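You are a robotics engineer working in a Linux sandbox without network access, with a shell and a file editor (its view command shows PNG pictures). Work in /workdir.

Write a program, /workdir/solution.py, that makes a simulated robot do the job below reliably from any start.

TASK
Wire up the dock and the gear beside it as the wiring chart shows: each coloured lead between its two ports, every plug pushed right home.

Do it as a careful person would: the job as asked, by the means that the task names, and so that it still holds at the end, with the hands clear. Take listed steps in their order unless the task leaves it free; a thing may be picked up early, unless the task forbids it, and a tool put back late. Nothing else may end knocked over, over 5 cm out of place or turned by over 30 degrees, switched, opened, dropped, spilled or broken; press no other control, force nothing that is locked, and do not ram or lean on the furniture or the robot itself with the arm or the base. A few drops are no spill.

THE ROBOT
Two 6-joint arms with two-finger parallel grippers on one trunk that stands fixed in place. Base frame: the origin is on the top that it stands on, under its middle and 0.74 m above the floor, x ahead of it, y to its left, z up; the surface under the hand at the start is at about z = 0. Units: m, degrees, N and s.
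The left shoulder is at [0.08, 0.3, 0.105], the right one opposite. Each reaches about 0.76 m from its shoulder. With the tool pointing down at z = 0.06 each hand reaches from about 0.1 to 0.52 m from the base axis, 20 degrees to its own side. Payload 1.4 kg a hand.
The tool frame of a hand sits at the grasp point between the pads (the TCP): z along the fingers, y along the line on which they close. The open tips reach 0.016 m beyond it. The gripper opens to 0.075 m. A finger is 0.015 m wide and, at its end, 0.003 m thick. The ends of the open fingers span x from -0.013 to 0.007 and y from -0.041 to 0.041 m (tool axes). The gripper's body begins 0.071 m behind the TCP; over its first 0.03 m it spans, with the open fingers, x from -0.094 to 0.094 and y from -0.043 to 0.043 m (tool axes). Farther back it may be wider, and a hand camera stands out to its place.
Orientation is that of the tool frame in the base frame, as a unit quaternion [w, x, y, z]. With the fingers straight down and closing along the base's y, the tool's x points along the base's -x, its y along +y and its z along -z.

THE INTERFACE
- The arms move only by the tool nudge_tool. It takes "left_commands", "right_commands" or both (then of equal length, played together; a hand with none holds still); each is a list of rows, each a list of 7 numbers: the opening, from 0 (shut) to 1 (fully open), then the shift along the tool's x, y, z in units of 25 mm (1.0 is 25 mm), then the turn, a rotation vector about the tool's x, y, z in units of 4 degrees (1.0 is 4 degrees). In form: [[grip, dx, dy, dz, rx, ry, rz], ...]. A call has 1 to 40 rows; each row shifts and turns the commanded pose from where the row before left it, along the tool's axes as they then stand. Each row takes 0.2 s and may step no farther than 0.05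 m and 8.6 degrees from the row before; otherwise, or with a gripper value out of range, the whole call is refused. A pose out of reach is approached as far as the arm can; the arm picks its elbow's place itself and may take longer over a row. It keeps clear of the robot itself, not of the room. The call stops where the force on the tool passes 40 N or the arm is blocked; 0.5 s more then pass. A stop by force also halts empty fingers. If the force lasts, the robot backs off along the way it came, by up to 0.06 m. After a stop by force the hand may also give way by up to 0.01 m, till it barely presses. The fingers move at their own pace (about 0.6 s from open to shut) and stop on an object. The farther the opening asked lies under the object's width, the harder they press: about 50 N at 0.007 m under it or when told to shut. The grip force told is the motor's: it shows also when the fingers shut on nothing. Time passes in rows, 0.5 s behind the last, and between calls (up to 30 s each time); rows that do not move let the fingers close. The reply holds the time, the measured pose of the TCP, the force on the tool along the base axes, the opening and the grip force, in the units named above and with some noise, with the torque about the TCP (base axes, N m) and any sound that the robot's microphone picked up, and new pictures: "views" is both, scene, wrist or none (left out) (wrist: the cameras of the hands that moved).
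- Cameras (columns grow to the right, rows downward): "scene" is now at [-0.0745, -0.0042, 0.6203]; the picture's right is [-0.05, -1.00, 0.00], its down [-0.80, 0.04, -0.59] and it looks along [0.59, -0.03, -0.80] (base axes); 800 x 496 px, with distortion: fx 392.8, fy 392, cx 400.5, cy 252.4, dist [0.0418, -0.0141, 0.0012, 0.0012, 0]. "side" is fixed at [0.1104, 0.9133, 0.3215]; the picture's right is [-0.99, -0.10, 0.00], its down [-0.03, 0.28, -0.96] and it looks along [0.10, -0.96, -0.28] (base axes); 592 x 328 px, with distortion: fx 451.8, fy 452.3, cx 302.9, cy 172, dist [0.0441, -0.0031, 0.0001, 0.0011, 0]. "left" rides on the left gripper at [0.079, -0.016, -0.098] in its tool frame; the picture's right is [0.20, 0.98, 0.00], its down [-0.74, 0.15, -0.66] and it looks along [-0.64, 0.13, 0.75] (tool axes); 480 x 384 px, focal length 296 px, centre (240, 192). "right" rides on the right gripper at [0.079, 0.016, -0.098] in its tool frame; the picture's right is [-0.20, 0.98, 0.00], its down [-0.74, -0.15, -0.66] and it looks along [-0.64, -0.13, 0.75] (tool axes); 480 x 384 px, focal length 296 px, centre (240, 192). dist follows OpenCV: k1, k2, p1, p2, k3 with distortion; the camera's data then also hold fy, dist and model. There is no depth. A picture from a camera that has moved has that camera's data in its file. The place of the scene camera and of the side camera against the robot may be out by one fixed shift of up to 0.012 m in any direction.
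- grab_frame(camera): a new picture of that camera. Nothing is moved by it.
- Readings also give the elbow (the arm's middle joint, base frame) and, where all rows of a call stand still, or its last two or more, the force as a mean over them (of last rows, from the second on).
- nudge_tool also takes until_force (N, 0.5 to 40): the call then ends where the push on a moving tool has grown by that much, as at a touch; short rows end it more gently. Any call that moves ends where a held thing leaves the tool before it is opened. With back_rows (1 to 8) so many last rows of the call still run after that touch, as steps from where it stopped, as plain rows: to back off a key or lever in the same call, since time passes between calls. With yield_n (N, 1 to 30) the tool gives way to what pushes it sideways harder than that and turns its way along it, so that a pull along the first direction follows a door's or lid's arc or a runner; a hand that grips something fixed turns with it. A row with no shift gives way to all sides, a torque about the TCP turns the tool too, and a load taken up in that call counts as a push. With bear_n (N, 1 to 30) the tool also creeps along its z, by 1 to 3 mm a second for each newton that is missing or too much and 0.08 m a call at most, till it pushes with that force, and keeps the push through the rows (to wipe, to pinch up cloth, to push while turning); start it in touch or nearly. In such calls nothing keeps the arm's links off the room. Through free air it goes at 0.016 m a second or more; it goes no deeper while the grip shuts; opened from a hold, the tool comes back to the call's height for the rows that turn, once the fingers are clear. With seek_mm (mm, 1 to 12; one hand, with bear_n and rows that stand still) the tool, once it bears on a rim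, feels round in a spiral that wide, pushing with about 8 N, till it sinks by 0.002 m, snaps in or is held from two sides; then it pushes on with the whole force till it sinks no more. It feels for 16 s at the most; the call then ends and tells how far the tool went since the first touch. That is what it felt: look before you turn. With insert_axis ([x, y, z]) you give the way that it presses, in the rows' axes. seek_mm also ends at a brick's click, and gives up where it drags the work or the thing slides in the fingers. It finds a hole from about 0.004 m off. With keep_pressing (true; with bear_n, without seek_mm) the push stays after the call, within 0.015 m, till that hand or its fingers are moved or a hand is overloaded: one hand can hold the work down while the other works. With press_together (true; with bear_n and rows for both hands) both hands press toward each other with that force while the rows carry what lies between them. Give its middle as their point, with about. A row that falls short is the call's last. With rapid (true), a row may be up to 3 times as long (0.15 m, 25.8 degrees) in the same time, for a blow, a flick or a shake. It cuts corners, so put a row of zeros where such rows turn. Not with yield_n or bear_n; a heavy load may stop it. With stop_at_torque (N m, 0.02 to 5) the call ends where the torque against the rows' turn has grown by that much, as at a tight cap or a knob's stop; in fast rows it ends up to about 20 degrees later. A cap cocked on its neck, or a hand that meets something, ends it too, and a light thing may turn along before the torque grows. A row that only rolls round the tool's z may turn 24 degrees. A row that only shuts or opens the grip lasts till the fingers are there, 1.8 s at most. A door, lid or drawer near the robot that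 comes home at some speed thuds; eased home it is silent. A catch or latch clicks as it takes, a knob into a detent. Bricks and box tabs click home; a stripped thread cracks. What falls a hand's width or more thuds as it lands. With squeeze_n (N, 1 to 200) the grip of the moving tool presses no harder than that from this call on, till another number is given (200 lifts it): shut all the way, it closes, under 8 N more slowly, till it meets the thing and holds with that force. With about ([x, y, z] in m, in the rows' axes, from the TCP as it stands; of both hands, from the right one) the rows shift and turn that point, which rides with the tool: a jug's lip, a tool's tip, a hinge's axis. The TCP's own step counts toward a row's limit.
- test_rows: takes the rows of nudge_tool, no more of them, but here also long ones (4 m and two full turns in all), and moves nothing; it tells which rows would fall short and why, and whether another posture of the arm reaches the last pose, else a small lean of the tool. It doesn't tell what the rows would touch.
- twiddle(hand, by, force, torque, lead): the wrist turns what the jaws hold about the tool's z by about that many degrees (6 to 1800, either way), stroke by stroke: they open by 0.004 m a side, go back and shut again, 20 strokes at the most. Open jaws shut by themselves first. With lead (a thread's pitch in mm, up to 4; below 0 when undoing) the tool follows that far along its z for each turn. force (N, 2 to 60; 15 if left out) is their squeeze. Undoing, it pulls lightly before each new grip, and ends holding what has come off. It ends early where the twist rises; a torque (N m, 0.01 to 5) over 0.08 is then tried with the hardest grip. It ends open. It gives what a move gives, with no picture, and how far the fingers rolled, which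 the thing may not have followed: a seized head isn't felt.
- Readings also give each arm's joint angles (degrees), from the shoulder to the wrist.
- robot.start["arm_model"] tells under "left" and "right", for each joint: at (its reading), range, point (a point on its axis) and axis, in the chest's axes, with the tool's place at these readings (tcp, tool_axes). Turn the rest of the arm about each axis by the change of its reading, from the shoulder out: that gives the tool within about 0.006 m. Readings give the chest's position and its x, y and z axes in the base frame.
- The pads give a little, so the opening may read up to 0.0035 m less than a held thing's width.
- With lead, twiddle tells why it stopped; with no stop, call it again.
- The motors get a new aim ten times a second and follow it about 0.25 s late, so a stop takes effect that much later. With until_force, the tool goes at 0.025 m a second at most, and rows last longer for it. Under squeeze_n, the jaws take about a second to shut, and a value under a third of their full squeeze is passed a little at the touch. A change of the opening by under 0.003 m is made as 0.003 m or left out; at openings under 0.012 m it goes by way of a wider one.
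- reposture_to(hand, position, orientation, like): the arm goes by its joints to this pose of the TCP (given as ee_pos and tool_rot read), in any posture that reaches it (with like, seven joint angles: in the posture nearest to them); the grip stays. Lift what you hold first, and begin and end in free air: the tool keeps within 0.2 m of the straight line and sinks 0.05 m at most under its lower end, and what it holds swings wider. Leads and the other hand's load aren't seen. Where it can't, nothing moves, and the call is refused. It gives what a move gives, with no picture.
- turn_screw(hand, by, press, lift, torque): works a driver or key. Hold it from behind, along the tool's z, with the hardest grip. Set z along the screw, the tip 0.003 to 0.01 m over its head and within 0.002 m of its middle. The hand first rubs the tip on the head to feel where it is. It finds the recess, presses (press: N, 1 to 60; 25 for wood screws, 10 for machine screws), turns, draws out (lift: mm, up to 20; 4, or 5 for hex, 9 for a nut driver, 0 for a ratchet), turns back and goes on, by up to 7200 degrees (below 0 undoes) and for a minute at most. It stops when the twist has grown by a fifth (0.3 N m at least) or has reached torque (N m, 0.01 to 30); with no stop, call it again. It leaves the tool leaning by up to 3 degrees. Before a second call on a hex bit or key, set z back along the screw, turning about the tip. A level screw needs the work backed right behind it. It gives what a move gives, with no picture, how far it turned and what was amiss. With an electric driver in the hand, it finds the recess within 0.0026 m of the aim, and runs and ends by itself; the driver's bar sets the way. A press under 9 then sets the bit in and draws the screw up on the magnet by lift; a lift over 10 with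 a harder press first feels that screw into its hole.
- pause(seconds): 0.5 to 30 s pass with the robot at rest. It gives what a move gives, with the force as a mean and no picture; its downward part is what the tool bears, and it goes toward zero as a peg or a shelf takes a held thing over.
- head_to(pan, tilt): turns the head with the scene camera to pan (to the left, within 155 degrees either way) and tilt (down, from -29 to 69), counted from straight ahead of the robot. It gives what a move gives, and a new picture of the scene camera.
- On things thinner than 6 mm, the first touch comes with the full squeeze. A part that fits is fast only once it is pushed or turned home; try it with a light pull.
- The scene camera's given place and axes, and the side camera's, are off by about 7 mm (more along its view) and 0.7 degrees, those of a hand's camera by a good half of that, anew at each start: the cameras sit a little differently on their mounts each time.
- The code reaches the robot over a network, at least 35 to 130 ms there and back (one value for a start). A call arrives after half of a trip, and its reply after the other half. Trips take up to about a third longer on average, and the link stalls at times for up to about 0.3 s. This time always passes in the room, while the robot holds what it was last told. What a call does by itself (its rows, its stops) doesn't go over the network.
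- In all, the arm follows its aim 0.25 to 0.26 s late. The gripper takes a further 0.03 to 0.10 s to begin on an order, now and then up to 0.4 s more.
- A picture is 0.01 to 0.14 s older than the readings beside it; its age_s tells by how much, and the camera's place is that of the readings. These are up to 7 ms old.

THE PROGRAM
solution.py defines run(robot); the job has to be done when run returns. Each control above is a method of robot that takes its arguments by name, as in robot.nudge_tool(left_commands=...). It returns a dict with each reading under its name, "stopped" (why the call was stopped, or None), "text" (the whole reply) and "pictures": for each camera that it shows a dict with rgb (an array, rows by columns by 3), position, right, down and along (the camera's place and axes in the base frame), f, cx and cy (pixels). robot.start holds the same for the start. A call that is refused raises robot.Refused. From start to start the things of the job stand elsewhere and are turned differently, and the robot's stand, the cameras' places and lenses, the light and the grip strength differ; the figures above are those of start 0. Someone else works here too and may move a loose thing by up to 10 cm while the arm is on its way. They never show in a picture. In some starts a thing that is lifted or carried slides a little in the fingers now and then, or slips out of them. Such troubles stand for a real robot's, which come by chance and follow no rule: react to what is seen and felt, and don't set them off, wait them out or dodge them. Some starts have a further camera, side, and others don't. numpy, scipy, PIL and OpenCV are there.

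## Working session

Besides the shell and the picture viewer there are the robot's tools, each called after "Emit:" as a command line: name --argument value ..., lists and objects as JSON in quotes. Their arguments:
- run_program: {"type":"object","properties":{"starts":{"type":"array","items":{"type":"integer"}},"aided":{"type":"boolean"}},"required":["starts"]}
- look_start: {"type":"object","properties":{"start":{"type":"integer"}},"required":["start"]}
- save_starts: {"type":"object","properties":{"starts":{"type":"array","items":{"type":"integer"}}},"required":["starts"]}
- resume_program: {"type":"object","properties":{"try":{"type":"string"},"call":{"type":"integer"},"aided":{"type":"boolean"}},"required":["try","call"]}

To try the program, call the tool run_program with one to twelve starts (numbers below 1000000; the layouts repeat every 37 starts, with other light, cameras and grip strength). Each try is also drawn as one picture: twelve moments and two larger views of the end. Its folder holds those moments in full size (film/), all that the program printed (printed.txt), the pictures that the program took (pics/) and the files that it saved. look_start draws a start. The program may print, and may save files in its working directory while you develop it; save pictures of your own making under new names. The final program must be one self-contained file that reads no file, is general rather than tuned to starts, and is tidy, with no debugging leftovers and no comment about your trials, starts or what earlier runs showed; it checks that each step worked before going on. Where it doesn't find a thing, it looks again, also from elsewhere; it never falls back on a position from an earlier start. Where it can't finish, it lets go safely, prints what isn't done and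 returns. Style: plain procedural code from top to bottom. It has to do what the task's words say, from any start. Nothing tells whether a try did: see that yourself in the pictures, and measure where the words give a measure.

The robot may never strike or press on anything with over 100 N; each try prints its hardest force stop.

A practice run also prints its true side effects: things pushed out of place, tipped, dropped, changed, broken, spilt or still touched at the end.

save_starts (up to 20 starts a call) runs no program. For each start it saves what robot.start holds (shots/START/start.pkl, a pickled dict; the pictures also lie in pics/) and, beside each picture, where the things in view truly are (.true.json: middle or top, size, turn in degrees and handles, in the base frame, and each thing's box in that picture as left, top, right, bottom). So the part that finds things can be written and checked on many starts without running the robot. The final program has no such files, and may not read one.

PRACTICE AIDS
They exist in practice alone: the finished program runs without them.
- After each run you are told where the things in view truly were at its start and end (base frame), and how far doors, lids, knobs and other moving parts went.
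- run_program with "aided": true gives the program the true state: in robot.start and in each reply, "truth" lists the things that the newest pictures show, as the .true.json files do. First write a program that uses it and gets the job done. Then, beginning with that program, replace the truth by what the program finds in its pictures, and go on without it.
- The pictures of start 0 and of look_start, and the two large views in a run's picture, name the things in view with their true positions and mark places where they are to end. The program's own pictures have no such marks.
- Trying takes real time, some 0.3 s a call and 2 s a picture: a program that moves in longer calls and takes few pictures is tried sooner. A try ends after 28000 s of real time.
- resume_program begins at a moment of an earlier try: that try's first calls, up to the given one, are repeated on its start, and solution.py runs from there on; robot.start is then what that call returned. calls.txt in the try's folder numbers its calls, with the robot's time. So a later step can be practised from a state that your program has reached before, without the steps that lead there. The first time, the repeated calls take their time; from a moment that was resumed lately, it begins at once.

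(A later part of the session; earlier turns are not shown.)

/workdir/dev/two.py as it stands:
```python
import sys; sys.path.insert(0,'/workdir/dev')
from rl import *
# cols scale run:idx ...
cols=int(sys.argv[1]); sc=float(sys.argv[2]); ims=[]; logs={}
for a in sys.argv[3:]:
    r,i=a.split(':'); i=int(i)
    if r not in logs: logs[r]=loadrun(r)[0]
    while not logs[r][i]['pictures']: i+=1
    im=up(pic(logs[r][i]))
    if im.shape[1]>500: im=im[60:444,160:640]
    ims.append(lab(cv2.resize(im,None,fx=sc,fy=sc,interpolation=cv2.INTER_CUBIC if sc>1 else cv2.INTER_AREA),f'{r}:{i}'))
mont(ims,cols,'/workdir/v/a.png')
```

Emit:
run_program --starts '[1,28,29,31,32,33,36,37,42,45,63,72]'

```text
start 1: the program ran to its end; ended at 1146 s after 971 calls; force stops 0; side effects: none; picture: runs/048_start1/film.png
truly, at the start (base frame, m): green lead middle [0.266, 0.15, 0.003]; green plug middle [0.212, 0.289, 0.006], turned 11.0 degrees; green plug middle [0.265, 0.292, 0.006], turned 11.0 degrees; blue lead middle [0.369, 0.146, 0.003]; blue plug middle [0.312, 0.28, 0.006], turned 14.0 degrees; blue plug middle [0.364, 0.285, 0.006], turned 14.0 degrees; red lead middle [0.363, -0.157, 0.003]; red plug middle [0.286, -0.041, 0.006], turned 34.0 degrees; red plug middle [0.334, -0.019, 0.006], turned 34.0 degrees; yellow lead middle [0.261, -0.132, 0.003]; yellow plug middle [0.168, -0.015, 0.007], turned 29.0 degrees; yellow plug middle [0.217, 0.003, 0.007], turned 29.0 degrees; black lead middle [0.287, -0.477, 0.003]; black plug middle [0.26, -0.333, 0.007], turned 0.0 degrees; black plug middle [0.312, -0.34, 0.007], turned 1.0 degrees; purple lead middle [0.215, -0.387, 0.003]
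truly, at the end (base frame, m): green lead middle [0.299, 0.23, 0.013]; green plug middle [0.408, 0.115, 0.03], turned -90.0 degrees; green plug middle [0.408, 0.345, 0.03], turned -90.0 degrees; blue lead middle [0.313, 0.096, 0.015]; blue plug middle [0.405, 0.225, 0.03], turned -89.0 degrees; blue plug middle [0.405, 0.065, 0.03], turned -90.0 degrees; red lead middle [0.292, -0.126, 0.014]; red plug middle [0.405, 0.014, 0.03], turned -89.0 degrees; red plug middle [0.405, -0.167, 0.03], turned -90.0 degrees; yellow lead middle [0.287, -0.176, 0.012]; yellow plug middle [0.408, -0.035, 0.03], turned -90.0 degrees; yellow plug middle [0.408, -0.252, 0.03], turned -90.0 degrees; black lead middle [0.314, -0.266, 0.015]; black plug middle [0.406, -0.085, 0.03], turned -89.0 degrees; black plug middle [0.406, -0.396, 0.03], turned -90.0 degrees; purple lead middle [0.269, -0.379, 0.011]

start 28: the program ran to its end; ended at 791 s after 571 calls; force stops 0; side effects: none; picture: runs/048_start28/film.png
truly, at the start (base frame, m): green lead middle [0.385, 0.393, 0.003]; green plug middle [0.362, 0.54, 0.006], turned -1.0 degrees; green plug middle [0.414, 0.532, 0.006], turned -1.0 degrees; blue lead middle [0.234, 0.351, 0.003]; blue plug middle [0.156, 0.475, 0.006], turned 22.0 degrees; blue plug middle [0.207, 0.488, 0.006], turned 22.0 degrees; red lead middle [0.349, 0.092, 0.003]; red plug middle [0.36, 0.205, 0.006], turned -1.0 degrees; red plug middle [0.412, 0.196, 0.006], turned -1.0 degrees; yellow lead middle [0.228, 0.052, 0.003]; yellow plug middle [0.252, 0.199, 0.007], turned -19.0 degrees; yellow plug middle [0.298, 0.174, 0.007], turned -19.0 degrees; black lead middle [0.354, -0.07, 0.003]; black plug middle [0.361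, 0.077, 0.007], turned -12.0 degrees; black plug middle [0.41, 0.058, 0.007], turned -14.0 degrees; purple lead middle [0.441, -0.183, 0.003]
truly, at the end (base frame, m): green lead middle [0.353, 0.406, 0.012]; green plug middle [0.458, 0.545, 0.03], turned -90.0 degrees; green plug middle [0.458, 0.315, 0.03], turned -90.0 degrees; blue lead middle [0.328, 0.325, 0.012]; blue plug middle [0.455, 0.425, 0.03], turned -89.0 degrees; blue plug middle [0.455, 0.265, 0.03], turned -90.0 degrees; red lead middle [0.361, 0.091, 0.014]; red plug middle [0.455, 0.215, 0.03], turned -90.0 degrees; red plug middle [0.455, 0.033, 0.03], turned -90.0 degrees; yellow lead middle [0.328, 0.06, 0.012]; yellow plug middle [0.458, 0.165, 0.03], turned -90.0 degrees; yellow plug middle [0.457, -0.052, 0.03], turned -90.0 degrees; black lead middle [0.358, -0.042, 0.013]; black plug middle [0.456, 0.114, 0.03], turned -88.0 degrees; black plug middle [0.456, -0.196, 0.03], turned -91.0 degrees; purple lead middle [0.322, -0.159, 0.011]

start 29: the program ran to its end; ended at 1181 s after 852 calls; force stops 0; side effects: none; picture: runs/048_start29/film.png
truly, at the start (base frame, m): green lead middle [0.401, 0.544, 0.004]; green plug middle [0.435, 0.588, 0.006], turned 33.0 degrees; green plug middle [0.479, 0.632, 0.006], turned 40.0 degrees; blue lead middle [0.281, 0.347, 0.003]; blue plug middle [0.17, 0.443, 0.006], turned 39.0 degrees; blue plug middle [0.215, 0.47, 0.006], turned 39.0 degrees; red lead middle [0.3, 0.097, 0.004]; red plug middle [0.337, 0.238, 0.006], turned -23.0 degrees; red plug middle [0.382, 0.211, 0.006], turned -23.0 degrees; yellow lead middle [0.271, 0.055, 0.005]; yellow plug middle [0.199, 0.177, 0.007], turned 9.0 degrees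; yellow plug middle [0.254, 0.201, 0.007], turned 15.0 degrees; black lead middle [0.212, -0.173, 0.003]; black plug middle [0.241, -0.029, 0.007], turned -21.0 degrees; black plug middle [0.285, -0.055, 0.007], turned -20.0 degrees; purple lead middle [0.3, -0.201, 0.003]
truly, at the end (base frame, m): green lead middle [0.4, 0.436, 0.019]; green plug middle [0.458, 0.545, 0.03], turned -90.0 degrees; green plug middle [0.458, 0.315, 0.03], turned -90.0 degrees; blue lead middle [0.321, 0.34, 0.012]; blue plug middle [0.456, 0.425, 0.03], turned -90.0 degrees; blue plug middle [0.455, 0.265, 0.03], turned -90.0 degrees; red lead middle [0.323, 0.121, 0.012]; red plug middle [0.455, 0.215, 0.03], turned -90.0 degrees; red plug middle [0.455, 0.033, 0.03], turned -90.0 degrees; yellow lead middle [0.325, 0.049, 0.012]; yellow plug middle [0.457, 0.165, 0.03], turned -89.0 degrees; yellow plug middle [0.457, -0.052, 0.03], turned -90.0 degrees; black lead middle [0.34, -0.044, 0.013]; black plug middle [0.456, 0.115, 0.03], turned -90.0 degrees; black plug middle [0.456, -0.196, 0.03], turned -90.0 degrees; purple lead middle [0.319, -0.177, 0.012]

start 31: the program ran to its end; ended at 785 s after 594 calls; force stops 0; side effects: none; picture: runs/048_start31/film.png
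truly, at the start (base frame, m): green lead middle [0.422, 0.354, 0.003]; green plug middle [0.424, 0.503, 0.006], turned -10.0 degrees; green plug middle [0.473, 0.486, 0.006], turned -10.0 degrees; blue lead middle [0.22, 0.352, 0.003]; blue plug middle [0.257, 0.494, 0.006], turned -25.0 degrees; blue plug middle [0.301, 0.465, 0.006], turned -25.0 degrees; red lead middle [0.309, -0.018, 0.003]; red plug middle [0.362, 0.119, 0.006], turned -31.0 degrees; red plug middle [0.402, 0.085, 0.006], turned -31.0 degrees; yellow lead middle [0.203, -0.041, 0.003]; yellow plug middle [0.216, 0.108, 0.007], turned -15.0 degrees; yellow plug middle [0.264, 0.087, 0.007], turned -15.0 degrees; black lead middle [0.193, -0.325, 0.003]; black plug middle [0.166, -0.181, 0.007], turned 1.0 degrees; black plug middle [0.218, -0.188, 0.007], turned 1.0 degrees; purple lead middle [0.339, -0.377, 0.003]
truly, at the end (base frame, m): green lead middle [0.385, 0.25, 0.014]; green plug middle [0.458, 0.395, 0.03], turned -89.0 degrees; green plug middle [0.458, 0.165, 0.03], turned -90.0 degrees; blue lead middle [0.324, 0.177, 0.014]; blue plug middle [0.455, 0.275, 0.03], turned -89.0 degrees; blue plug middle [0.455, 0.115, 0.03], turned -90.0 degrees; red lead middle [0.322, -0.032, 0.013]; red plug middle [0.456, 0.065, 0.03], turned -90.0 degrees; red plug middle [0.455, -0.117, 0.03], turned -91.0 degrees; yellow lead middle [0.325, -0.098, 0.013]; yellow plug middle [0.458, 0.015, 0.03], turned -90.0 degrees; yellow plug middle [0.458, -0.202, 0.03], turned -90.0 degrees; black lead middle [0.34, -0.195, 0.013]; black plug middle [0.456, -0.035, 0.029], turned -90.0 degrees; black plug middle [0.456, -0.346, 0.03], turned -90.0 degrees; purple lead middle [0.319, -0.334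, 0.012]

start 32: the program ran to its end; ended at 1391 s after 1023 calls; force stops 2, the hardest at 40 N; side effects: none; picture: runs/048_start32/film.png
truly, at the start (base frame, m): green lead middle [0.289, 0.469, 0.003]; green plug middle [0.336, 0.614, 0.006], turned -37.0 degrees; green plug middle [0.372, 0.576, 0.006], turned -37.0 degrees; blue lead middle [0.205, 0.312, 0.003]; blue plug middle [0.164, 0.453, 0.006], turned 6.0 degrees; blue plug middle [0.217, 0.451, 0.006], turned 6.0 degrees; red lead middle [0.359, 0.121, 0.003]; red plug middle [0.383, 0.265, 0.006], turned -16.0 degrees; red plug middle [0.429, 0.241, 0.006], turned -15.0 degrees; yellow lead middle [0.343, 0.138, 0.005]; yellow plug middle [0.254, 0.261, 0.007], turned 20.0 degrees; yellow plug middle [0.317, 0.274, 0.007], turned 31.0 degrees; black lead middle [0.143, -0.092, 0.003]; black plug middle [0.129, 0.054, 0.007], turned -4.0 degrees; black plug middle [0.18, 0.042, 0.007], turned -4.0 degrees; purple lead middle [0.363, -0.202, 0.003]
truly, at the end (base frame, m): green lead middle [0.327, 0.418, 0.014]; green plug middle [0.458, 0.545, 0.03], turned -90.0 degrees; green plug middle [0.458, 0.315, 0.03], turned -90.0 degrees; blue lead middle [0.322, 0.329, 0.012]; blue plug middle [0.455, 0.425, 0.029], turned -90.0 degrees; blue plug middle [0.455, 0.265, 0.031], turned -90.0 degrees; red lead middle [0.401, 0.075, 0.021]; red plug middle [0.455, 0.033, 0.031], turned 90.0 degrees; red plug middle [0.455, 0.215, 0.03], turned -90.0 degrees; yellow lead middle [0.354, 0.057, 0.021]; yellow plug middle [0.457, 0.165, 0.03], turned -90.0 degrees; yellow plug middle [0.458, -0.052, 0.03], turned -90.0 degrees; black lead middle [0.34, -0.043, 0.013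]; black plug middle [0.456, 0.115, 0.03], turned -90.0 degrees; black plug middle [0.456, -0.196, 0.03], turned -90.0 degrees; purple lead middle [0.319, -0.185, 0.011]

start 33: the program ran to its end; ended at 1171 s after 852 calls; force stops 1, the hardest at 40 N; side effects: none; picture: runs/048_start33/film.png
truly, at the start (base frame, m): green lead middle [0.419, 0.115, 0.003]; green plug middle [0.429, 0.245, 0.006], turned 10.0 degrees; green plug middle [0.482, 0.246, 0.006], turned 10.0 degrees; blue lead middle [0.246, -0.088, 0.003]; blue plug middle [0.22, 0.057, 0.006], turned 0.0 degrees; blue plug middle [0.272, 0.049, 0.006], turned 0.0 degrees; red lead middle [0.377, -0.386, 0.003]; red plug middle [0.386, -0.24, 0.006], turned -14.0 degrees; red plug middle [0.435, -0.26, 0.006], turned -14.0 degrees; yellow lead middle [0.229, -0.361, 0.003]; yellow plug middle [0.209, -0.211, 0.007], turned -27.0 degrees; yellow plug middle [0.252, -0.242, 0.007], turned -27.0 degrees; black lead middle [0.116, -0.47, 0.003]; black plug middle [0.158, -0.329, 0.007], turned -26.0 degrees; black plug middle [0.201, -0.359, 0.007], turned -26.0 degrees; purple lead middle [0.44, -0.65, 0.003]
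truly, at the end (base frame, m): green lead middle [0.33, 0.047, 0.013]; green plug middle [0.458, 0.145, 0.03], turned -90.0 degrees; green plug middle [0.458, -0.085, 0.03], turned -90.0 degrees; blue lead middle [0.32, -0.061, 0.012]; blue plug middle [0.455, 0.025, 0.03], turned -90.0 degrees; blue plug middle [0.455, -0.135, 0.03], turned -90.0 degrees; red lead middle [0.323, -0.286, 0.011]; red plug middle [0.456, -0.185, 0.03], turned -90.0 degrees; red plug middle [0.455, -0.367, 0.029], turned -90.0 degrees; yellow lead middle [0.331, -0.369, 0.015]; yellow plug middle [0.458, -0.235, 0.03], turned -90.0 degrees; yellow plug middle [0.458, -0.452, 0.03], turned -90.0 degrees; black lead middle [0.34, -0.442, 0.013]; black plug middle [0.456, -0.285, 0.03], turned -90.0 degrees; black plug middle [0.456, -0.596, 0.03], turned -90.0 degrees; purple lead middle [0.407, -0.575, 0.01]

start 36: the program ran to its end; ended at 954 s after 649 calls; force stops 0; side effects: none; picture: runs/048_start36/film.png
truly, at the start (base frame, m): green lead middle [0.396, 0.305, 0.006]; green plug middle [0.428, 0.431, 0.006], turned -1.0 degrees; green plug middle [0.48, 0.422, 0.006], turned -2.0 degrees; blue lead middle [0.381, 0.189, 0.003]; blue plug middle [0.351, 0.333, 0.006], turned 2.0 degrees; blue plug middle [0.403, 0.326, 0.006], turned 2.0 degrees; red lead middle [0.351, -0.097, 0.003]; red plug middle [0.385, 0.046, 0.006], turned -23.0 degrees; red plug middle [0.429, 0.018, 0.006], turned -23.0 degrees; yellow lead middle [0.213, -0.069, 0.003]; yellow plug middle [0.195, 0.082, 0.007], turned -14.0 degrees; yellow plug middle [0.243, 0.061, 0.007], turned -14.0 degrees; black lead middle [0.176, -0.331, 0.003]; black plug middle [0.154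, -0.186, 0.007], turned -1.0 degrees; black plug middle [0.206, -0.195, 0.007], turned -1.0 degrees; purple lead middle [0.278, -0.353, 0.003]
truly, at the end (base frame, m): green lead middle [0.365, 0.221, 0.013]; green plug middle [0.458, 0.115, 0.03], turned -90.0 degrees; green plug middle [0.458, 0.345, 0.03], turned -90.0 degrees; blue lead middle [0.331, 0.18, 0.013]; blue plug middle [0.456, 0.225, 0.03], turned -90.0 degrees; blue plug middle [0.455, 0.065, 0.03], turned -90.0 degrees; red lead middle [0.322, -0.084, 0.012]; red plug middle [0.455, 0.015, 0.03], turned -90.0 degrees; red plug middle [0.455, -0.167, 0.03], turned -90.0 degrees; yellow lead middle [0.326, -0.158, 0.014]; yellow plug middle [0.458, -0.035, 0.03], turned -90.0 degrees; yellow plug middle [0.457, -0.252, 0.03], turned -90.0 degrees; black lead middle [0.342, -0.248, 0.013]; black plug middle [0.456, -0.085, 0.029], turned -90.0 degrees; black plug middle [0.456, -0.396, 0.03], turned -90.0 degrees; purple lead middle [0.319, -0.385, 0.011]

start 37: the program ran to its end; ended at 1088 s after 706 calls; force stops 0; side effects: none; picture: runs/048_start37/film.png
truly, at the start (base frame, m): green lead middle [0.418, 0.267, 0.003]; green plug middle [0.342, 0.387, 0.006], turned 33.0 degrees; green plug middle [0.39, 0.409, 0.006], turned 33.0 degrees; blue lead middle [0.259, 0.239, 0.003]; blue plug middle [0.212, 0.378, 0.006], turned 9.0 degrees; blue plug middle [0.265, 0.378, 0.006], turned 9.0 degrees; red lead middle [0.388, -0.039, 0.003]; red plug middle [0.404, 0.066, 0.006], turned 24.0 degrees; red plug middle [0.455, 0.08, 0.006], turned 24.0 degrees; yellow lead middle [0.232, -0.033, 0.003]; yellow plug middle [0.203, 0.113, 0.007], turned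 1.0 degrees; yellow plug middle [0.255, 0.106, 0.007], turned 1.0 degrees; black lead middle [0.309, -0.342, 0.004]; black plug middle [0.233, -0.213, 0.007], turned 18.0 degrees; black plug middle [0.288, -0.207, 0.007], turned 24.0 degrees; purple lead middle [0.337, -0.264, 0.003]
truly, at the end (base frame, m): green lead middle [0.383, 0.292, 0.013]; green plug middle [0.458, 0.445, 0.03], turned -90.0 degrees; green plug middle [0.458, 0.215, 0.03], turned -90.0 degrees; blue lead middle [0.333, 0.217, 0.013]; blue plug middle [0.455, 0.325, 0.03], turned -90.0 degrees; blue plug middle [0.455, 0.165, 0.029], turned -90.0 degrees; red lead middle [0.416, 0.069, 0.011]; red plug middle [0.455, 0.115, 0.031], turned -90.0 degrees; red plug middle [0.455, -0.067, 0.03], turned -90.0 degrees; yellow lead middle [0.418, -0.075, 0.012]; yellow plug middle [0.458, 0.065, 0.03], turned -90.0 degrees; yellow plug middle [0.458, -0.152, 0.03], turned -90.0 degrees; black lead middle [0.368, -0.141, 0.016]; black plug middle [0.455, -0.296, 0.031], turned -90.0 degrees; black plug middle [0.456, 0.015, 0.03], turned -90.0 degrees; purple lead middle [0.319, -0.286, 0.011]

start 42: the program ran to its end; ended at 1124 s after 709 calls; force stops 0; side effects: none; picture: runs/048_start42/film.png
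truly, at the start (base frame, m): green lead middle [0.415, 0.372, 0.003]; green plug middle [0.444, 0.504, 0.006], turned -3.0 degrees; green plug middle [0.495, 0.493, 0.006], turned -3.0 degrees; blue lead middle [0.22, 0.174, 0.003]; blue plug middle [0.206, 0.32, 0.006], turned -4.0 degrees; blue plug middle [0.257, 0.308, 0.006], turned -4.0 degrees; red lead middle [0.32, -0.06, 0.004]; red plug middle [0.379, 0.07, 0.006], turned -28.0 degrees; red plug middle [0.415, 0.043, 0.006], turned -35.0 degrees; yellow lead middle [0.288, -0.014, 0.004]; yellow plug middle [0.27, 0.134, 0.007], turned -2.0 degrees; yellow plug middle [0.321, 0.123, 0.007], turned -6.0 degrees; black lead middle [0.241, -0.333, 0.003]; black plug middle [0.244, -0.186, 0.007], turned -11.0 degrees; black plug middle [0.294, -0.204, 0.007], turned -11.0 degrees; purple lead middle [0.355, -0.329, 0.003]
truly, at the end (base frame, m): green lead middle [0.362, 0.284, 0.024]; green plug middle [0.458, 0.395, 0.03], turned -90.0 degrees; green plug middle [0.458, 0.165, 0.03], turned -90.0 degrees; blue lead middle [0.32, 0.187, 0.012]; blue plug middle [0.455, 0.275, 0.03], turned -90.0 degrees; blue plug middle [0.455, 0.115, 0.03], turned -90.0 degrees; red lead middle [0.329, -0.058, 0.011]; red plug middle [0.455, 0.065, 0.03], turned -90.0 degrees; red plug middle [0.455, -0.117, 0.03], turned -90.0 degrees; yellow lead middle [0.326, -0.089, 0.014]; yellow plug middle [0.458, 0.015, 0.03], turned -90.0 degrees; yellow plug middle [0.457, -0.202, 0.03], turned -90.0 degrees; black lead middle [0.341, -0.194, 0.013]; black plug middle [0.456, -0.035, 0.03], turned -90.0 degrees; black plug middle [0.456, -0.346, 0.03], turned -90.0 degrees; purple lead middle [0.319, -0.336, 0.011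]

start 45: the program ran to its end; ended at 1143 s after 832 calls; force stops 0; side effects: none; picture: runs/048_start45/film.png
truly, at the start (base frame, m): green lead middle [0.354, -0.075, 0.003]; green plug middle [0.343, 0.068, 0.006], turned -6.0 degrees; green plug middle [0.394, 0.055, 0.006], turned -6.0 degrees; blue lead middle [0.134, 0.004, 0.003]; blue plug middle [0.139, 0.15, 0.006], turned -12.0 degrees; blue plug middle [0.189, 0.131, 0.006], turned -12.0 degrees; red lead middle [0.36, -0.324, 0.003]; red plug middle [0.329, -0.184, 0.006], turned 9.0 degrees; red plug middle [0.382, -0.184, 0.006], turned 9.0 degrees; yellow lead middle [0.222, -0.371, 0.003]; yellow plug middle [0.212, -0.219, 0.007], turned -27.0 degrees; yellow plug middle [0.255, -0.249, 0.007], turned -27.0 degrees; black lead middle [0.184, -0.497, 0.003]; black plug middle [0.174, -0.358, 0.007], turned 15.0 degrees; purple lead middle [0.428, -0.533, 0.003]; purple plug middle [0.412, -0.386, 0.007], turned -4.0 degrees
truly, at the end (base frame, m): green lead middle [0.327, 0.024, 0.012]; green plug middle [0.458, 0.145, 0.03], turned -90.0 degrees; green plug middle [0.458, -0.085, 0.03], turned -90.0 degrees; blue lead middle [0.32, -0.062, 0.013]; blue plug middle [0.456, 0.025, 0.03], turned -90.0 degrees; blue plug middle [0.455, -0.135, 0.03], turned -90.0 degrees; red lead middle [0.322, -0.275, 0.012]; red plug middle [0.455, -0.185, 0.03], turned -90.0 degrees; red plug middle [0.455, -0.367, 0.03], turned -90.0 degrees; yellow lead middle [0.328, -0.363, 0.014]; yellow plug middle [0.458, -0.235, 0.03], turned -90.0 degrees; yellow plug middle [0.457, -0.452, 0.03], turned -90.0 degrees; black lead middle [0.396, -0.445, 0.023]; black plug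 middle [0.455, -0.596, 0.031], turned -90.0 degrees; black plug middle [0.456, -0.285, 0.03], turned -89.0 degrees; purple lead middle [0.374, -0.645, 0.013]

start 63: the program ran to its end; ended at 2653 s after 1622 calls; force stops 0; side effects: none; picture: runs/048_start63/film.png
truly, at the start (base frame, m): green lead middle [0.328, 0.042, 0.005]; green plug middle [0.374, 0.185, 0.006], turned -29.0 degrees; green plug middle [0.418, 0.151, 0.006], turned -25.0 degrees; blue lead middle [0.32, 0.109, 0.003]; blue plug middle [0.272, 0.248, 0.006], turned 6.0 degrees; blue plug middle [0.324, 0.246, 0.006], turned 5.0 degrees; red lead middle [0.434, -0.288, 0.003]; red plug middle [0.38, -0.165, 0.006], turned 31.0 degrees; red plug middle [0.428, -0.144, 0.006], turned 31.0 degrees; yellow lead middle [0.245, -0.32, 0.003]; yellow plug middle [0.242, -0.171, 0.007], turned -9.0 degrees; yellow plug middle [0.292, -0.186, 0.007], turned -9.0 degrees; black lead middle [0.112, -0.468, 0.003]; black plug middle [0.147, -0.325, 0.007], turned -24.0 degrees; black plug middle [0.191, -0.353, 0.007], turned -24.0 degrees; purple lead middle [0.321, -0.589, 0.003]
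truly, at the end (base frame, m): green lead middle [0.369, 0.009, 0.015]; green plug middle [0.458, 0.145, 0.03], turned 90.0 degrees; green plug middle [0.458, -0.085, 0.03], turned 91.0 degrees; blue lead middle [0.354, -0.033, 0.023]; blue plug middle [0.455, 0.024, 0.03], turned -87.0 degrees; blue plug middle [0.455, -0.135, 0.03], turned -91.0 degrees; red lead middle [0.397, -0.311, 0.013]; red plug middle [0.455, -0.185, 0.03], turned -90.0 degrees; red plug middle [0.455, -0.367, 0.03], turned -90.0 degrees; yellow lead middle [0.334, -0.367, 0.014]; yellow plug middle [0.458, -0.235, 0.03], turned -90.0 degrees; yellow plug middle [0.458, -0.452, 0.03], turned -90.0 degrees; black lead middle [0.4, -0.433, 0.011]; black plug middle [0.455, -0.596, 0.031], turned -90.0 degrees; black plug middle [0.455, -0.285, 0.029], turned -90.0 degrees; purple lead middle [0.352, -0.622, 0.014]

start 72: the program ran to its end; ended at 916 s after 698 calls; force stops 2, the hardest at 40 N; side effects: none; picture: runs/048_start72/film.png
truly, at the start (base frame, m): green lead middle [0.291, 0.482, 0.003]; green plug middle [0.325, 0.631, 0.006], turned -32.0 degrees; green plug middle [0.365, 0.597, 0.006], turned -32.0 degrees; blue lead middle [0.197, 0.44, 0.003]; blue plug middle [0.228, 0.583, 0.006], turned -22.0 degrees; blue plug middle [0.273, 0.556, 0.006], turned -22.0 degrees; red lead middle [0.399, 0.09, 0.003]; red plug middle [0.389, 0.236, 0.006], turned -6.0 degrees; red plug middle [0.44, 0.223, 0.006], turned -6.0 degrees; yellow lead middle [0.148, 0.09, 0.003]; yellow plug middle [0.198, 0.23, 0.007], turned -29.0 degrees; yellow plug middle [0.239, 0.198, 0.007], turned -29.0 degrees; black lead middle [0.092, -0.065, 0.004];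 black plug middle [0.128, 0.077, 0.007], turned -25.0 degrees; black plug middle [0.173, 0.049, 0.007], turned -24.0 degrees; purple lead middle [0.385, -0.226, 0.003]
truly, at the end (base frame, m): green lead middle [0.327, 0.418, 0.014]; green plug middle [0.458, 0.545, 0.03], turned -90.0 degrees; green plug middle [0.458, 0.315, 0.03], turned -90.0 degrees; blue lead middle [0.32, 0.338, 0.012]; blue plug middle [0.455, 0.425, 0.03], turned -90.0 degrees; blue plug middle [0.455, 0.265, 0.03], turned -90.0 degrees; red lead middle [0.34, 0.13, 0.012]; red plug middle [0.455, 0.033, 0.03], turned -90.0 degrees; red plug middle [0.455, 0.215, 0.03], turned -90.0 degrees; yellow lead middle [0.325, 0.052, 0.012]; yellow plug middle [0.457, 0.165, 0.03], turned -90.0 degrees; yellow plug middle [0.457, -0.052, 0.03], turned -90.0 degrees; black lead middle [0.34, -0.044, 0.012]; black plug middle [0.456, 0.114, 0.03], turned -88.0 degrees; black plug middle [0.456, -0.196, 0.03], turned -91.0 degrees; purple lead middle [0.319, -0.187, 0.011]
```

```bash
cd /workdir && cat runs/048_*/printed.txt | head; ./an 48 | cut -c1-300; cat an | head -50
```

```text
== 048_start1 plain 6
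165 black(-167,-327,87) Lr166c41x13x17 t018 DRAG(-138,-383,119) Lr175(-103,-369,66)c0x84x88 t120 inr6T@200p1
273 yellow(-213,-1,117) Lr274 t147 NOSNAP301[4,2,-1] NOSNAP316[5,1,-1] anewF anewF inr8F@327p2 ?8=inf Lr338(-36,-230,2)c0x89 t150 inr8T@364p1
370 yellow(-196,-96,113) Lr371c50x30 t015 DRAG(-146,-185,117) Lr381(-195,-155,123)c34x33 t024 DRAG(-135,-244,123) Lr390(-116,-228,83)c17x2x6 t150 R150 inr5T@421p1
427 blue(-65,283,102) Ll428 t168 R111 Ll442 ROLL0.0 t018 DRAG(-138,305,-17) Ll452(-200,313,107)c58x44 DRAG- t168 R171 inl3F@538p13 Ll550(-120,44,-48)c1 t168 inl1T@580p2
617 None
622 green(-224,280,115) Ll625c79 t000 R- Ll633(-218,278,105)c29 t018 DRAG(-199,215,106) Ll642(-199,230,82) t108 R108 inl2T@673p1
679 green(-197,276,107) Ll680 t108 R108 inl0T@714p1 ?7=1.0 ?7=1.1 NOSNAP749[11,-0,-1] anewF PRESS7
== 048_start28 plain 10
69 purple(-25,-239,119) Lr70 t121 LOST79 R117 inr11T@102p1
449 yellow(-169,-32,72) Ll450c111x68x72 DRAG- t150 R150 inl8T@482p1
== 048_start29 plain 9
98 purple(-123,-278,57) Lr99 t118 inr9T@124p1 ?9=1.5 NOSNAP146[10,-2,1] anewF PRESS9
444 green(3,422,120) Ll445c5 t112 R108 NOSNAP500[-176,-3,10] reach inl2F@542p13 Ll554(-98,110,8)c2 t106 inl2T@582p1
588 green(-100,238,72) Ll589c43x40x44 t036 POP595 DRAG(-136,137,71) Ll598(-114,130,57)c71x-13x-9x-5 t016 DRAG(-154,56,62) Ll607(-124,42,29) t106 NOSNAP669[10,-1,-3] anewT inl0T@681p8 ?1=inf ?1=inf
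705 blue(-58,189,-4) Ll706c0x0x51x98 DRAG- t170 R172 inl1T@739p1 ?9=1.0 NOSNAP776[10,-3,0] anewF PRESS9
== 048_start31 plain 10
162 black(-308,-230,89) Lr163 t121 R121 NOSNAP198[4,-0,1] anewT inr6T@210p1 ?6=1.2 NOSNAP232[10,-2,1] anewF PRESS6 ?6=1.2
306 red(-65,32,59) Ll307 t169 NOSNAP335[0,-1,-1] inl7T@347p2
== 048_start32 plain 8
195 yellow(-162,70,115) Ll196 t151 R151 NOSNAP230[8,1,1] anewT inl8T@243p1
251 yellow(-221,57,101) Ll252c86 t148 R062 Ll266 t151 BLOCK288 inl5T@290p1
330 blue(-307,249,92) Ll331 t168 R171 NOSNAP368[5,-0,-2] F40377 anewT inl1T@380p1
433 None
504 red(-98,29,87) Ll505c0x92x96 t109 R109 Ll519 ROLL90.0 t109 PASS(-135,-179,-30) Ll529(-134,-143,-1)c7 t112 Ll536(-134,-138,6)c1x95 ROLL90.0 t112 PASS(-239,-136,-90) Ll546(-220,-122,-27)c7 t112 Ll553(-210,-121,-15)c69 ROLL90.0 t112 PASS(-185,-203,-30) Ll563(-178,-197,-8)c114 t112 R109
581 red(-194,-185,13) Lr584c77 t109 R109 Lr598c13 ROLL60.0 t112 PASS(-133,-209,30) Lr608(-168,-198,59)c56 t196 F40619 R118 Lr622(-163,-220,57)c9x82x86 ROLL90.0 t112 PASS(-157,-234,0) Lr632(-154,-223,19)c59 t000 R- Lr639(-176,-198,59)c16 t020 DRAG(-161,-242,124) Lr648(-162,-221,86) t109
659 red(-169,-216,91) Lr662c4 t115 Lr669c0x-7 ROLL-60.0 t017 DRAG(-123,-261,144) Lr678(-109,-242,122)c17x87x91x96 t118 R112 Lr692(-107,-244,106)c9x86 ROLL90.0 t045 PASS- t011 DRAG(-109,-247,109) Lr706(-140,-231,128)c4 t112 Lr713(-128,-225,116) ROLL45.0 t126 PASS(-115,-200,0) Lr723(-116,-195,45)c57 t
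739 red(-136,-201,60) Ll742c37 t109 R109 Ll756c3 ROLL-30.0 t109 Ll763(-116,-209,42) ROLL90.0 t118 PASS(-247,-176,-90) Ll775(-175,-136,-48)c6 t017 Ll782(-196,-143,-63) t174 inl7T@810p1 ?8=2.6 ?8=2.6 anewF PRESS8 ?8=2.7 ?8=2.7 NOSNAP859[16,-1,1] anewF PRESS8
== 048_start33 plain 4
64 purple(-61,-321,124) Lr65 t119 PASS(-158,-457,30) Lr76(-188,-397,114)c1 t119 PASS(-178,-476,-120) Lr86(-193,-456,-171) t122 R122 inr11T@118p1
124 purple(-136,-314,119) Lr125c3 t119 PASS(-158,-317,30) Lr135(-165,-301,101) t119 PASS(-178,-336,-120) Lr146(-217,-290,169)c13 t119 PASS(-160,-287,30) Lr156(-171,-276,91) t122 R122 inr9T@189p1 ?9=1.6 ?9=1.5 NOSNAP211[8,1,-0] anewF PRESS9 ?9=1.5 ?9=1.5
325 black(-320,-137,93) Lr326 t133 R119 BLOCK356 inr6T@358p1
364 yellow(-221,-49,62) Lr365c59x39x43x80x84x88 t024 DRAG(-249,-154,73) Lr375(-263,-137,65) t150 inr8T@400p1
406 yellow(-272,-95,62) Lr407 reach t- Lr411(-263,-91,62) t020 DRAG(-259,-164,99) Lr420(-233,-162,69) t150 BLOCK442 inr5T@445p1
483 blue(-259,256,89) Lr484 t170 NOSNAP511[5,-1,-2] anewT inr1T@524p1 ?1=1.0 NOSNAP548[10,3,1] anewF PRESS1
554 green(0,444,99) Ll556-
561 green(-54,441,99) Ll564 t109 R109 NOSNAP598[9,-1,3] F40609 anewT inl0T@612p1
618 green(0,443,93) Ll620-
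625 green(-1,441,94) Ll629-
634 None t024 DRAG(-73,283,55)
648 FOLLOW green(-73,283,55) Ll650(-36,361,94)c16 PASS- t024 DRAG(-73,293,55) Ll660(0,271,21) PASS- t000 DRAG(0,271,21) Lr669(12,274,16) PASS- t024 DRAG(-67,255,13) Lr678(-56,225,-1) t109 inr2T@704p1 ?9=1.8
== 048_start36 plain 9
328 blue(-70,317,91) Ll329c3x-8 t023 DRAG(-82,259,74) Ll338(-102,264,102)c0x69 DRAG- t172 R199 Ll352(-104,352,91)c9 ROLL0.0 t020 DRAG(-96,283,98) Ll361(-90,288,96)c0x95 t168 inl3T@390p2
396 green(-17,229,102) Ll397c4 PASS- t000 DRAG(-13,237,104) Ll405(-20,237,108) t109 R012 Ll419(-136,247,142)c3x-8x-4 t020 DRAG(-87,168,118) Ll428(-88,162,139)c10 t109 PASS(-177,87,-120) Ll439(-189,182,171)c0x-9 t020 DRAG(-132,181,-178) Ll448(-119,219,144)c1 t109 PASS(-158,137,30) Ll459(-175,206,82)c
510 green(-89,211,89) Ll511c2x4x8 t020 DRAG(-83,140,93) Ll520(-49,142,68)c1 t109 inl2T@545p1
551 green(-158,223,98) Ll552c0x44 DRAG- t109 R109 inl0T@584p1
== 048_start37 plain 8
131 red(-24,-30,107) Lr132 PASS- t010 DRAG(-19,-19,110) Ll141(-21,-20,113) PASS- t000 DRAG(-21,-20,113) Ll148(-21,-16,108) t170 PASS(-144,-145,30) Ll159(-123,-110,99) t170 PASS(-163,-164,-120) Ll169(-172,-160,-166) t170 R170 NOSNAP232[4,1,5] anewT inl7T@244p6
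252 red(-116,-69,175) Ll253 t170 PASS(-158,3,30) Ll263(-164,20,93) t170 PASS(-177,-16,-120) Ll273(-199,-16,-150) t170 R173 inl4T@321p3
400 blue(-210,269,100) Ll401 t170 NOSNAP428[6,1,0] anewT inl3T@439p1 ?3=1.9 ?3=1.2 NOSNAP461[9,1,0] anewF PRESS3 ?3=1.0
583 black(-241,-318,69) Lr584 t120 BLOCK626 inr10T@628p5
634 None
== 048_start42 plain 9
160 red(-90,17,59) Ll161 t167 inl4T@185p1 ?4=1.0
391 green(23,441,86) Ll393-
398 green(-27,452,87) Ll401c5 t110 R106 NOSNAP435[12,0,0] anewT inl0T@446p1
452 green(24,440,80) Ll454-
459 green(25,438,79) Ll463-
468 green(24,442,80) Ll472-
477 None Ll528- Ll531- Ll538-
552 SEARCH None ?2=inf
571 None t023 DRAG(-83,310,38)
585 FOLLOW green(-83,310,38) Ll587(-21,385,73) t110 R015 Ll602(-65,423,83) t106 inl2T@627p1
== 048_start45 plain 7
65 purple(-11,-192,81) Lr66 PASS- t000 DRAG(-5,-198,85) Lr72(-5,-197,86) PASS- t000 DRAG(-5,-197,86) Lr79(-6,-197,90) PASS- t000 DRAG(-6,-197,90) Lr86(-6,-195,90) PASS- t000 DRAG(-6,-195,90) Lr93(-5,-197,90) PASS- t000 DRAG(-5,-197,90) Lr100(-6,-196,91) PASS- t000 DRAG(-6,-196,91) Lr107(-6,-196,91) 
151 purple(12,-332,-1) Lr153 t000 PASS- t022 LOST165 DRAG(-5,-199,84) Lr168(-7,-201,82) t000 R- Lr176(-8,-202,81) t027 DRAG(-71,-272,42) Lr185(-112,-251,89) t120 R118 inr11T@217p1
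287 yellow(-209,-49,58) Lr288c0x56 t022 DRAG(-224,-154,84) Lr298(-182,-94,55)c30x34 t021 DRAG(-231,-183,62) Lr308(-220,-142,67) t149 inr8T@333p1
339 yellow(10,-274,-1) Lr341-
346 yellow(-251,-76,73) Lr349c56 t150 R151 NOSNAP384[10,-0,3] anewT inr5T@397p1
536 None
541 black(-297,-159,87) Lr544 t135 R118 BLOCK573 inr6T@576p1
582 None
587 None t025 DRAG(-249,-254,146)
601 FOLLOW black(-249,-254,146) Lr603(-295,-237,156) t118 PASS(-131,-353,30) Lr614(-231,-347,123) t122 PASS(-150,-372,-120) Lr625(-230,-418,-140) t122 inr10T@651p1
== 048_start63 plain 7
127 black(-267,-148,65) Lr128c2 t120 R120 BLOCK167 inr6T@170p3
242 red(-54,54,120) Lr243 t170 R170 inr7T@307p7
346 blue(-154,432,93) Ll347 t172 R168 inl3T@403p6
450 green(-166,142,-147) Ll451c50x4x8x12x47 t052 DRAG(-129,224,-104) POP460 Ll461(-106,204,-134)c0x-3x0x75 t040 DRAG(-85,250,-107) Ll470(-81,259,-109)c0x52x56 t040 R- Ll477(-66,305,73)c0x-9x-5 t044 R- Ll484(-62,314,74)c0x-5x-1 t026 R- Ll491(-65,313,72)c0x-1x2x6x99 t026 R- Ll498(-68,310,72)c0x-6x-2x1
528 blue(-23,306,-1) Ll531c14 t168 NOSNAP601[5,1,5] anewT inl1T@615p9
654 green(-83,342,78) Ll655 t110 R108 NOSNAP694[7,1,-0] anewT inl0T@709p2
715 None
720 None
725 FOLLOW None Lr729- Lr732- Lr734- Lr758- Ll764- Ll788-
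798 SEARCH None ?10=inf
820 None
825 FOLLOW None Lr854- Lr858- Ll867- Ll877- Ll879- Ll888-
891 SEARCH None ?10=inf
910 None Ll917- Lr923- Ll943- Ll945- Ll958-
971 SEARCH None ?10=inf
990 None
995 FOLLOW None Lr1018- Lr1021- Ll1026- Ll1048-
1048 SEARCH None ?10=inf
1067 None
1070 FOLLOW None Lr1073- Lr1083- Lr1098- Ll1104- Lr1111- Ll1127- Lr1132- Ll1142-
1146 SEARCH None ?10=inf
1166 None Ll1175- Lr1189- Lr1200- Ll1207- Ll1218-
1231 SEARCH None ?10=inf
1251 None t024 DRAG(-268,-213,131)
1263 FOLLOW black(-268,-213,131) Lr1265(-284,-188,130) t120 PASS(-153,-343,30) Lr1276(-210,-328,126) t120 PASS(-172,-362,-120) Lr1287(-225,-383,-147) t120 NOSNAP1317[-0,1,-3] NOSNAP1332[0,2,-3] NOSNAP1347[-0,3,-3] NOSNAP1362[-0,3,-3] NOSNAP1384[0,5,-7] NOSNAP1399[-0,2,-3] NOSNAP1414[-0,4,-7] inr10T@
== 048_start72 plain 8
134 black(-295,-147,65) Lr135c80 t120 F40146 R108 inr10F@148p0 ?10=inf Lr161(-131,-415,-5) t118 inr10T@185p1
226 red(-31,21,80) Ll227 t178 R171 inl7F@317p13 Ll329(-138,-144,19)c24 t195 Ll336(-137,-144,17)c23 ROLL-30.0 t168 inl4T@367p2
437 yellow(-271,27,86) Ll438 t150 R153 BLOCK469 inl5T@471p1
557 green(-98,384,59) Ll558 t108 F40580 inl2T@583p1
589 None
#!/usr/bin/env python3
# an RUN[_START] [from to]: one line for each plug, with only what was unusual
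import re,sys,glob
run=sys.argv[1]; lo,hi=map(int,sys.argv[2:4]) if len(sys.argv)>2 else (0,10**6)
for f in sorted(glob.glob(f'/workdir/runs/{int(run.split("_")[0]):03d}_start{run.split("_")[1] if "_" in run else "*"}/dbg.txt')):
    out=[]; cur=''; n=0; plain=0; odd=False
    def flush():
        global cur,odd,plain
        if cur and odd: out.append(cur)
        elif cur: plain+=1
        cur=''; odd=False
    for l in open(f):
        w=l.split(); i=int(w[0]) if w[0].lstrip('-').isdigit() else -1
        if not lo<=i<=hi: continue
        v=[list(map(float,x.split())) for x in re.findall(r'\[([-\d\. ]+)\]',l)]
        k=w[1]; res=l.split('->')[1].split()[0] if '->' in l else ''
        pos=lambda:'(%d,%d,%d)'%(v[0][0],v[0][1],float(l.split('yaw')[1].split()[0]))
        if k in('choose_plug','search_desk','follow_lead'):
            flush(); cur=f'{i} '+('SEARCH ' if k[0]=='s' else 'FOLLOW ' if k[0]=='f' else '')+(res if res=='None' else res+pos()); odd|=res=='None' or k[0]!='c'
        elif k=='look_closely':
            c=l.split('clutter')[1].split()[0] if 'clutter' in l else ''
            cur+=f' L{w[2][0]}{i}'+('-' if res=='None' else (pos() if odd else '')+('' if c=='0' else 'c'+c)); odd|=res=='None'
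        elif k=='take':
            cur+=' t'+(res[3:] if res!='None' else '-'); odd|=res=='None'
        elif k=='take_in_two_grips': cur+=' R'+(res[3:] if res!='None' else '-'); odd|=res=='None'
        elif k in('drag_cord','pass_on'): cur+=' '+k[:4].upper()+('-' if res=='None' else pos()); odd=True
        elif k=='rolled_pose': cur+=' ROLL'+l.split('roll ')[1].split()[0]; odd=True
        elif k=='peck': n+=1
        elif k=='feel':
            n=0
            if w[-1]=='False': cur+=f' NOFEEL{i}'; odd=True
        elif k=='push' and w[2]=='False' and len(v)>2: cur+=f' NOSNAP{i}[%.0f,%.0f,%.0f]'%tuple(v[-1]); odd=True
        elif k=='push_anew': cur+=' anew'+res[0]; odd=True
        elif k=='plug_in': cur+=f' in{w[2][0]}{w[4]}{res[0]}@{i}p{n}'; odd|=res=='False' or n>3; n=0
        elif k=='look_at_port':
            g=None if res=='None' else float(res)
            if g is None or g>.0009: cur+=f' ?{w[2]}='+(res if g is None or g>1 else '%.1f'%(g*1000)); odd=True
        elif k=='press_again': cur+=f' PRESS{w[2]}'; odd=True
        elif k=='>>':
            t='POP' if 'pop' in l else 'F40' if 'passed its limit' in l else 'BLOCK' if 'blocked' in l else 'LOST' if 'left the tool' in l else 'reach' if 'out of reach' in l else ' '.join(w[2:8])
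            if not cur.endswith(t): cur+=f' {t}{i}' if t!='reach' else ' reach'
            odd=True
        elif k=='get_ready' and res!='None': out.append(l.strip())
    flush(); print('==',f.split('/')[-2],'plain',plain); print('\n'.join(out))
```

```bash
cd /workdir && rm -f v/a.png && python dev/two.py 4 .8 48_33:553 48_33:555 48_33:556 48_33:620 48_42:390 48_42:392 48_42:393 48_42:454 48_42:463 48_42:472 48_42:571 48_42:587; cat dev/q7.py dev/st.py
```

```text
exec(open('/workdir/dev/st.py').read())
ims=[]
for a in sys.argv[1:]:
    run,i,col,x,y=a.split(':'); i=int(i); log=state(run,i)
    while not log[i]['pictures']: i-=1
    state(run,i); h=list(log[i]['pictures'])[0]; v=hand_view(h,np.array([float(x),float(y),0]),.12); m=colour_maps(v['pic'])[col]
    F=find_plugs(v,col); print(a,i,[(desc(p['P'])[:32],round(float(p['sure']),2)) for p in F])
    im=up(v['pic']).copy(); mm=np.uint8(np.dstack([m*255,m*255*~v['hidden'],np.maximum(m*255,v['hidden']*90)]))[::-1,::-1].copy()
    for p in F: draw_plug(im,v['pic'],v['C'],p['P'],plug_size(col))
    ims+=[lab(im,a),mm]
mont(ims,4,'/workdir/v/a.png')
import sys; sys.path.insert(0,'/workdir/dev')
from rl import *
exec(lib())
import time
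np.set_printoptions(precision=4, suppress=True, linewidth=170)
_C={}
def state(run,i):
    """S as it was just after call i"""
    if run not in _C: _C.clear(); _C[run]=loadrun(run)
    log,S0=_C[run]; r=log[i]
    S.clear(); S.update(snaps=0,stops=0,popped=False,snapped=set(),refused={h:[] for h in HANDS},misses=[],absent=[]); S.update(S0); S.update(pickle.loads(r['state'])); S['pic']={}
    S['fixes']={h:f[:r['nfix'][h]] for h,f in S0['fixes'].items()}
    r=dict(r); r['pictures']={c:pic(log[i],c) for c in r['pictures']}; note(r); return log
def scene_view():
    p=S['pic']['scene']; C=S['base']@camera_read(p)
    return make_view(p, C, solid_mask(p, C, HANDS), (S['base'][0, 3] + .04, WALL_Y), (.1, .65), .002)
def desc(P):
    R = P[:3, :3]; return '%s yaw %.1f pitch %.1f roll %.1f' % ((P[:3, 3] * 1000).round(1), heading(R[:, 0]), np.degrees(np.arcsin(R[2, 0])), np.degrees(np.arcsin(R[2, 1])))
def draw_plug(im,p,C,P,size,col=(0,255,255),k=1):
    c=project(p,C,apply(P,CORNERS*np.array(size[:3])/2-[size[0]/2,0,0])); f=lambda q:tuple(np.int32(((q if 'dist' in p else np.array([479,383])-q)+.5)*k*16))
    for i in range(8):
        for j in (1,2,4):
            if i&j==0: cv2.line(im,f(c[i]),f(c[i|j]),col,1,cv2.LINE_AA,4)
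    t=project(p,C,apply(P,[[0,0,0],[size[3],0,0]])); cv2.line(im,f(t[0]),f(t[1]),col,1,cv2.LINE_AA,4)
def robot_allows(hand,q): return True
```

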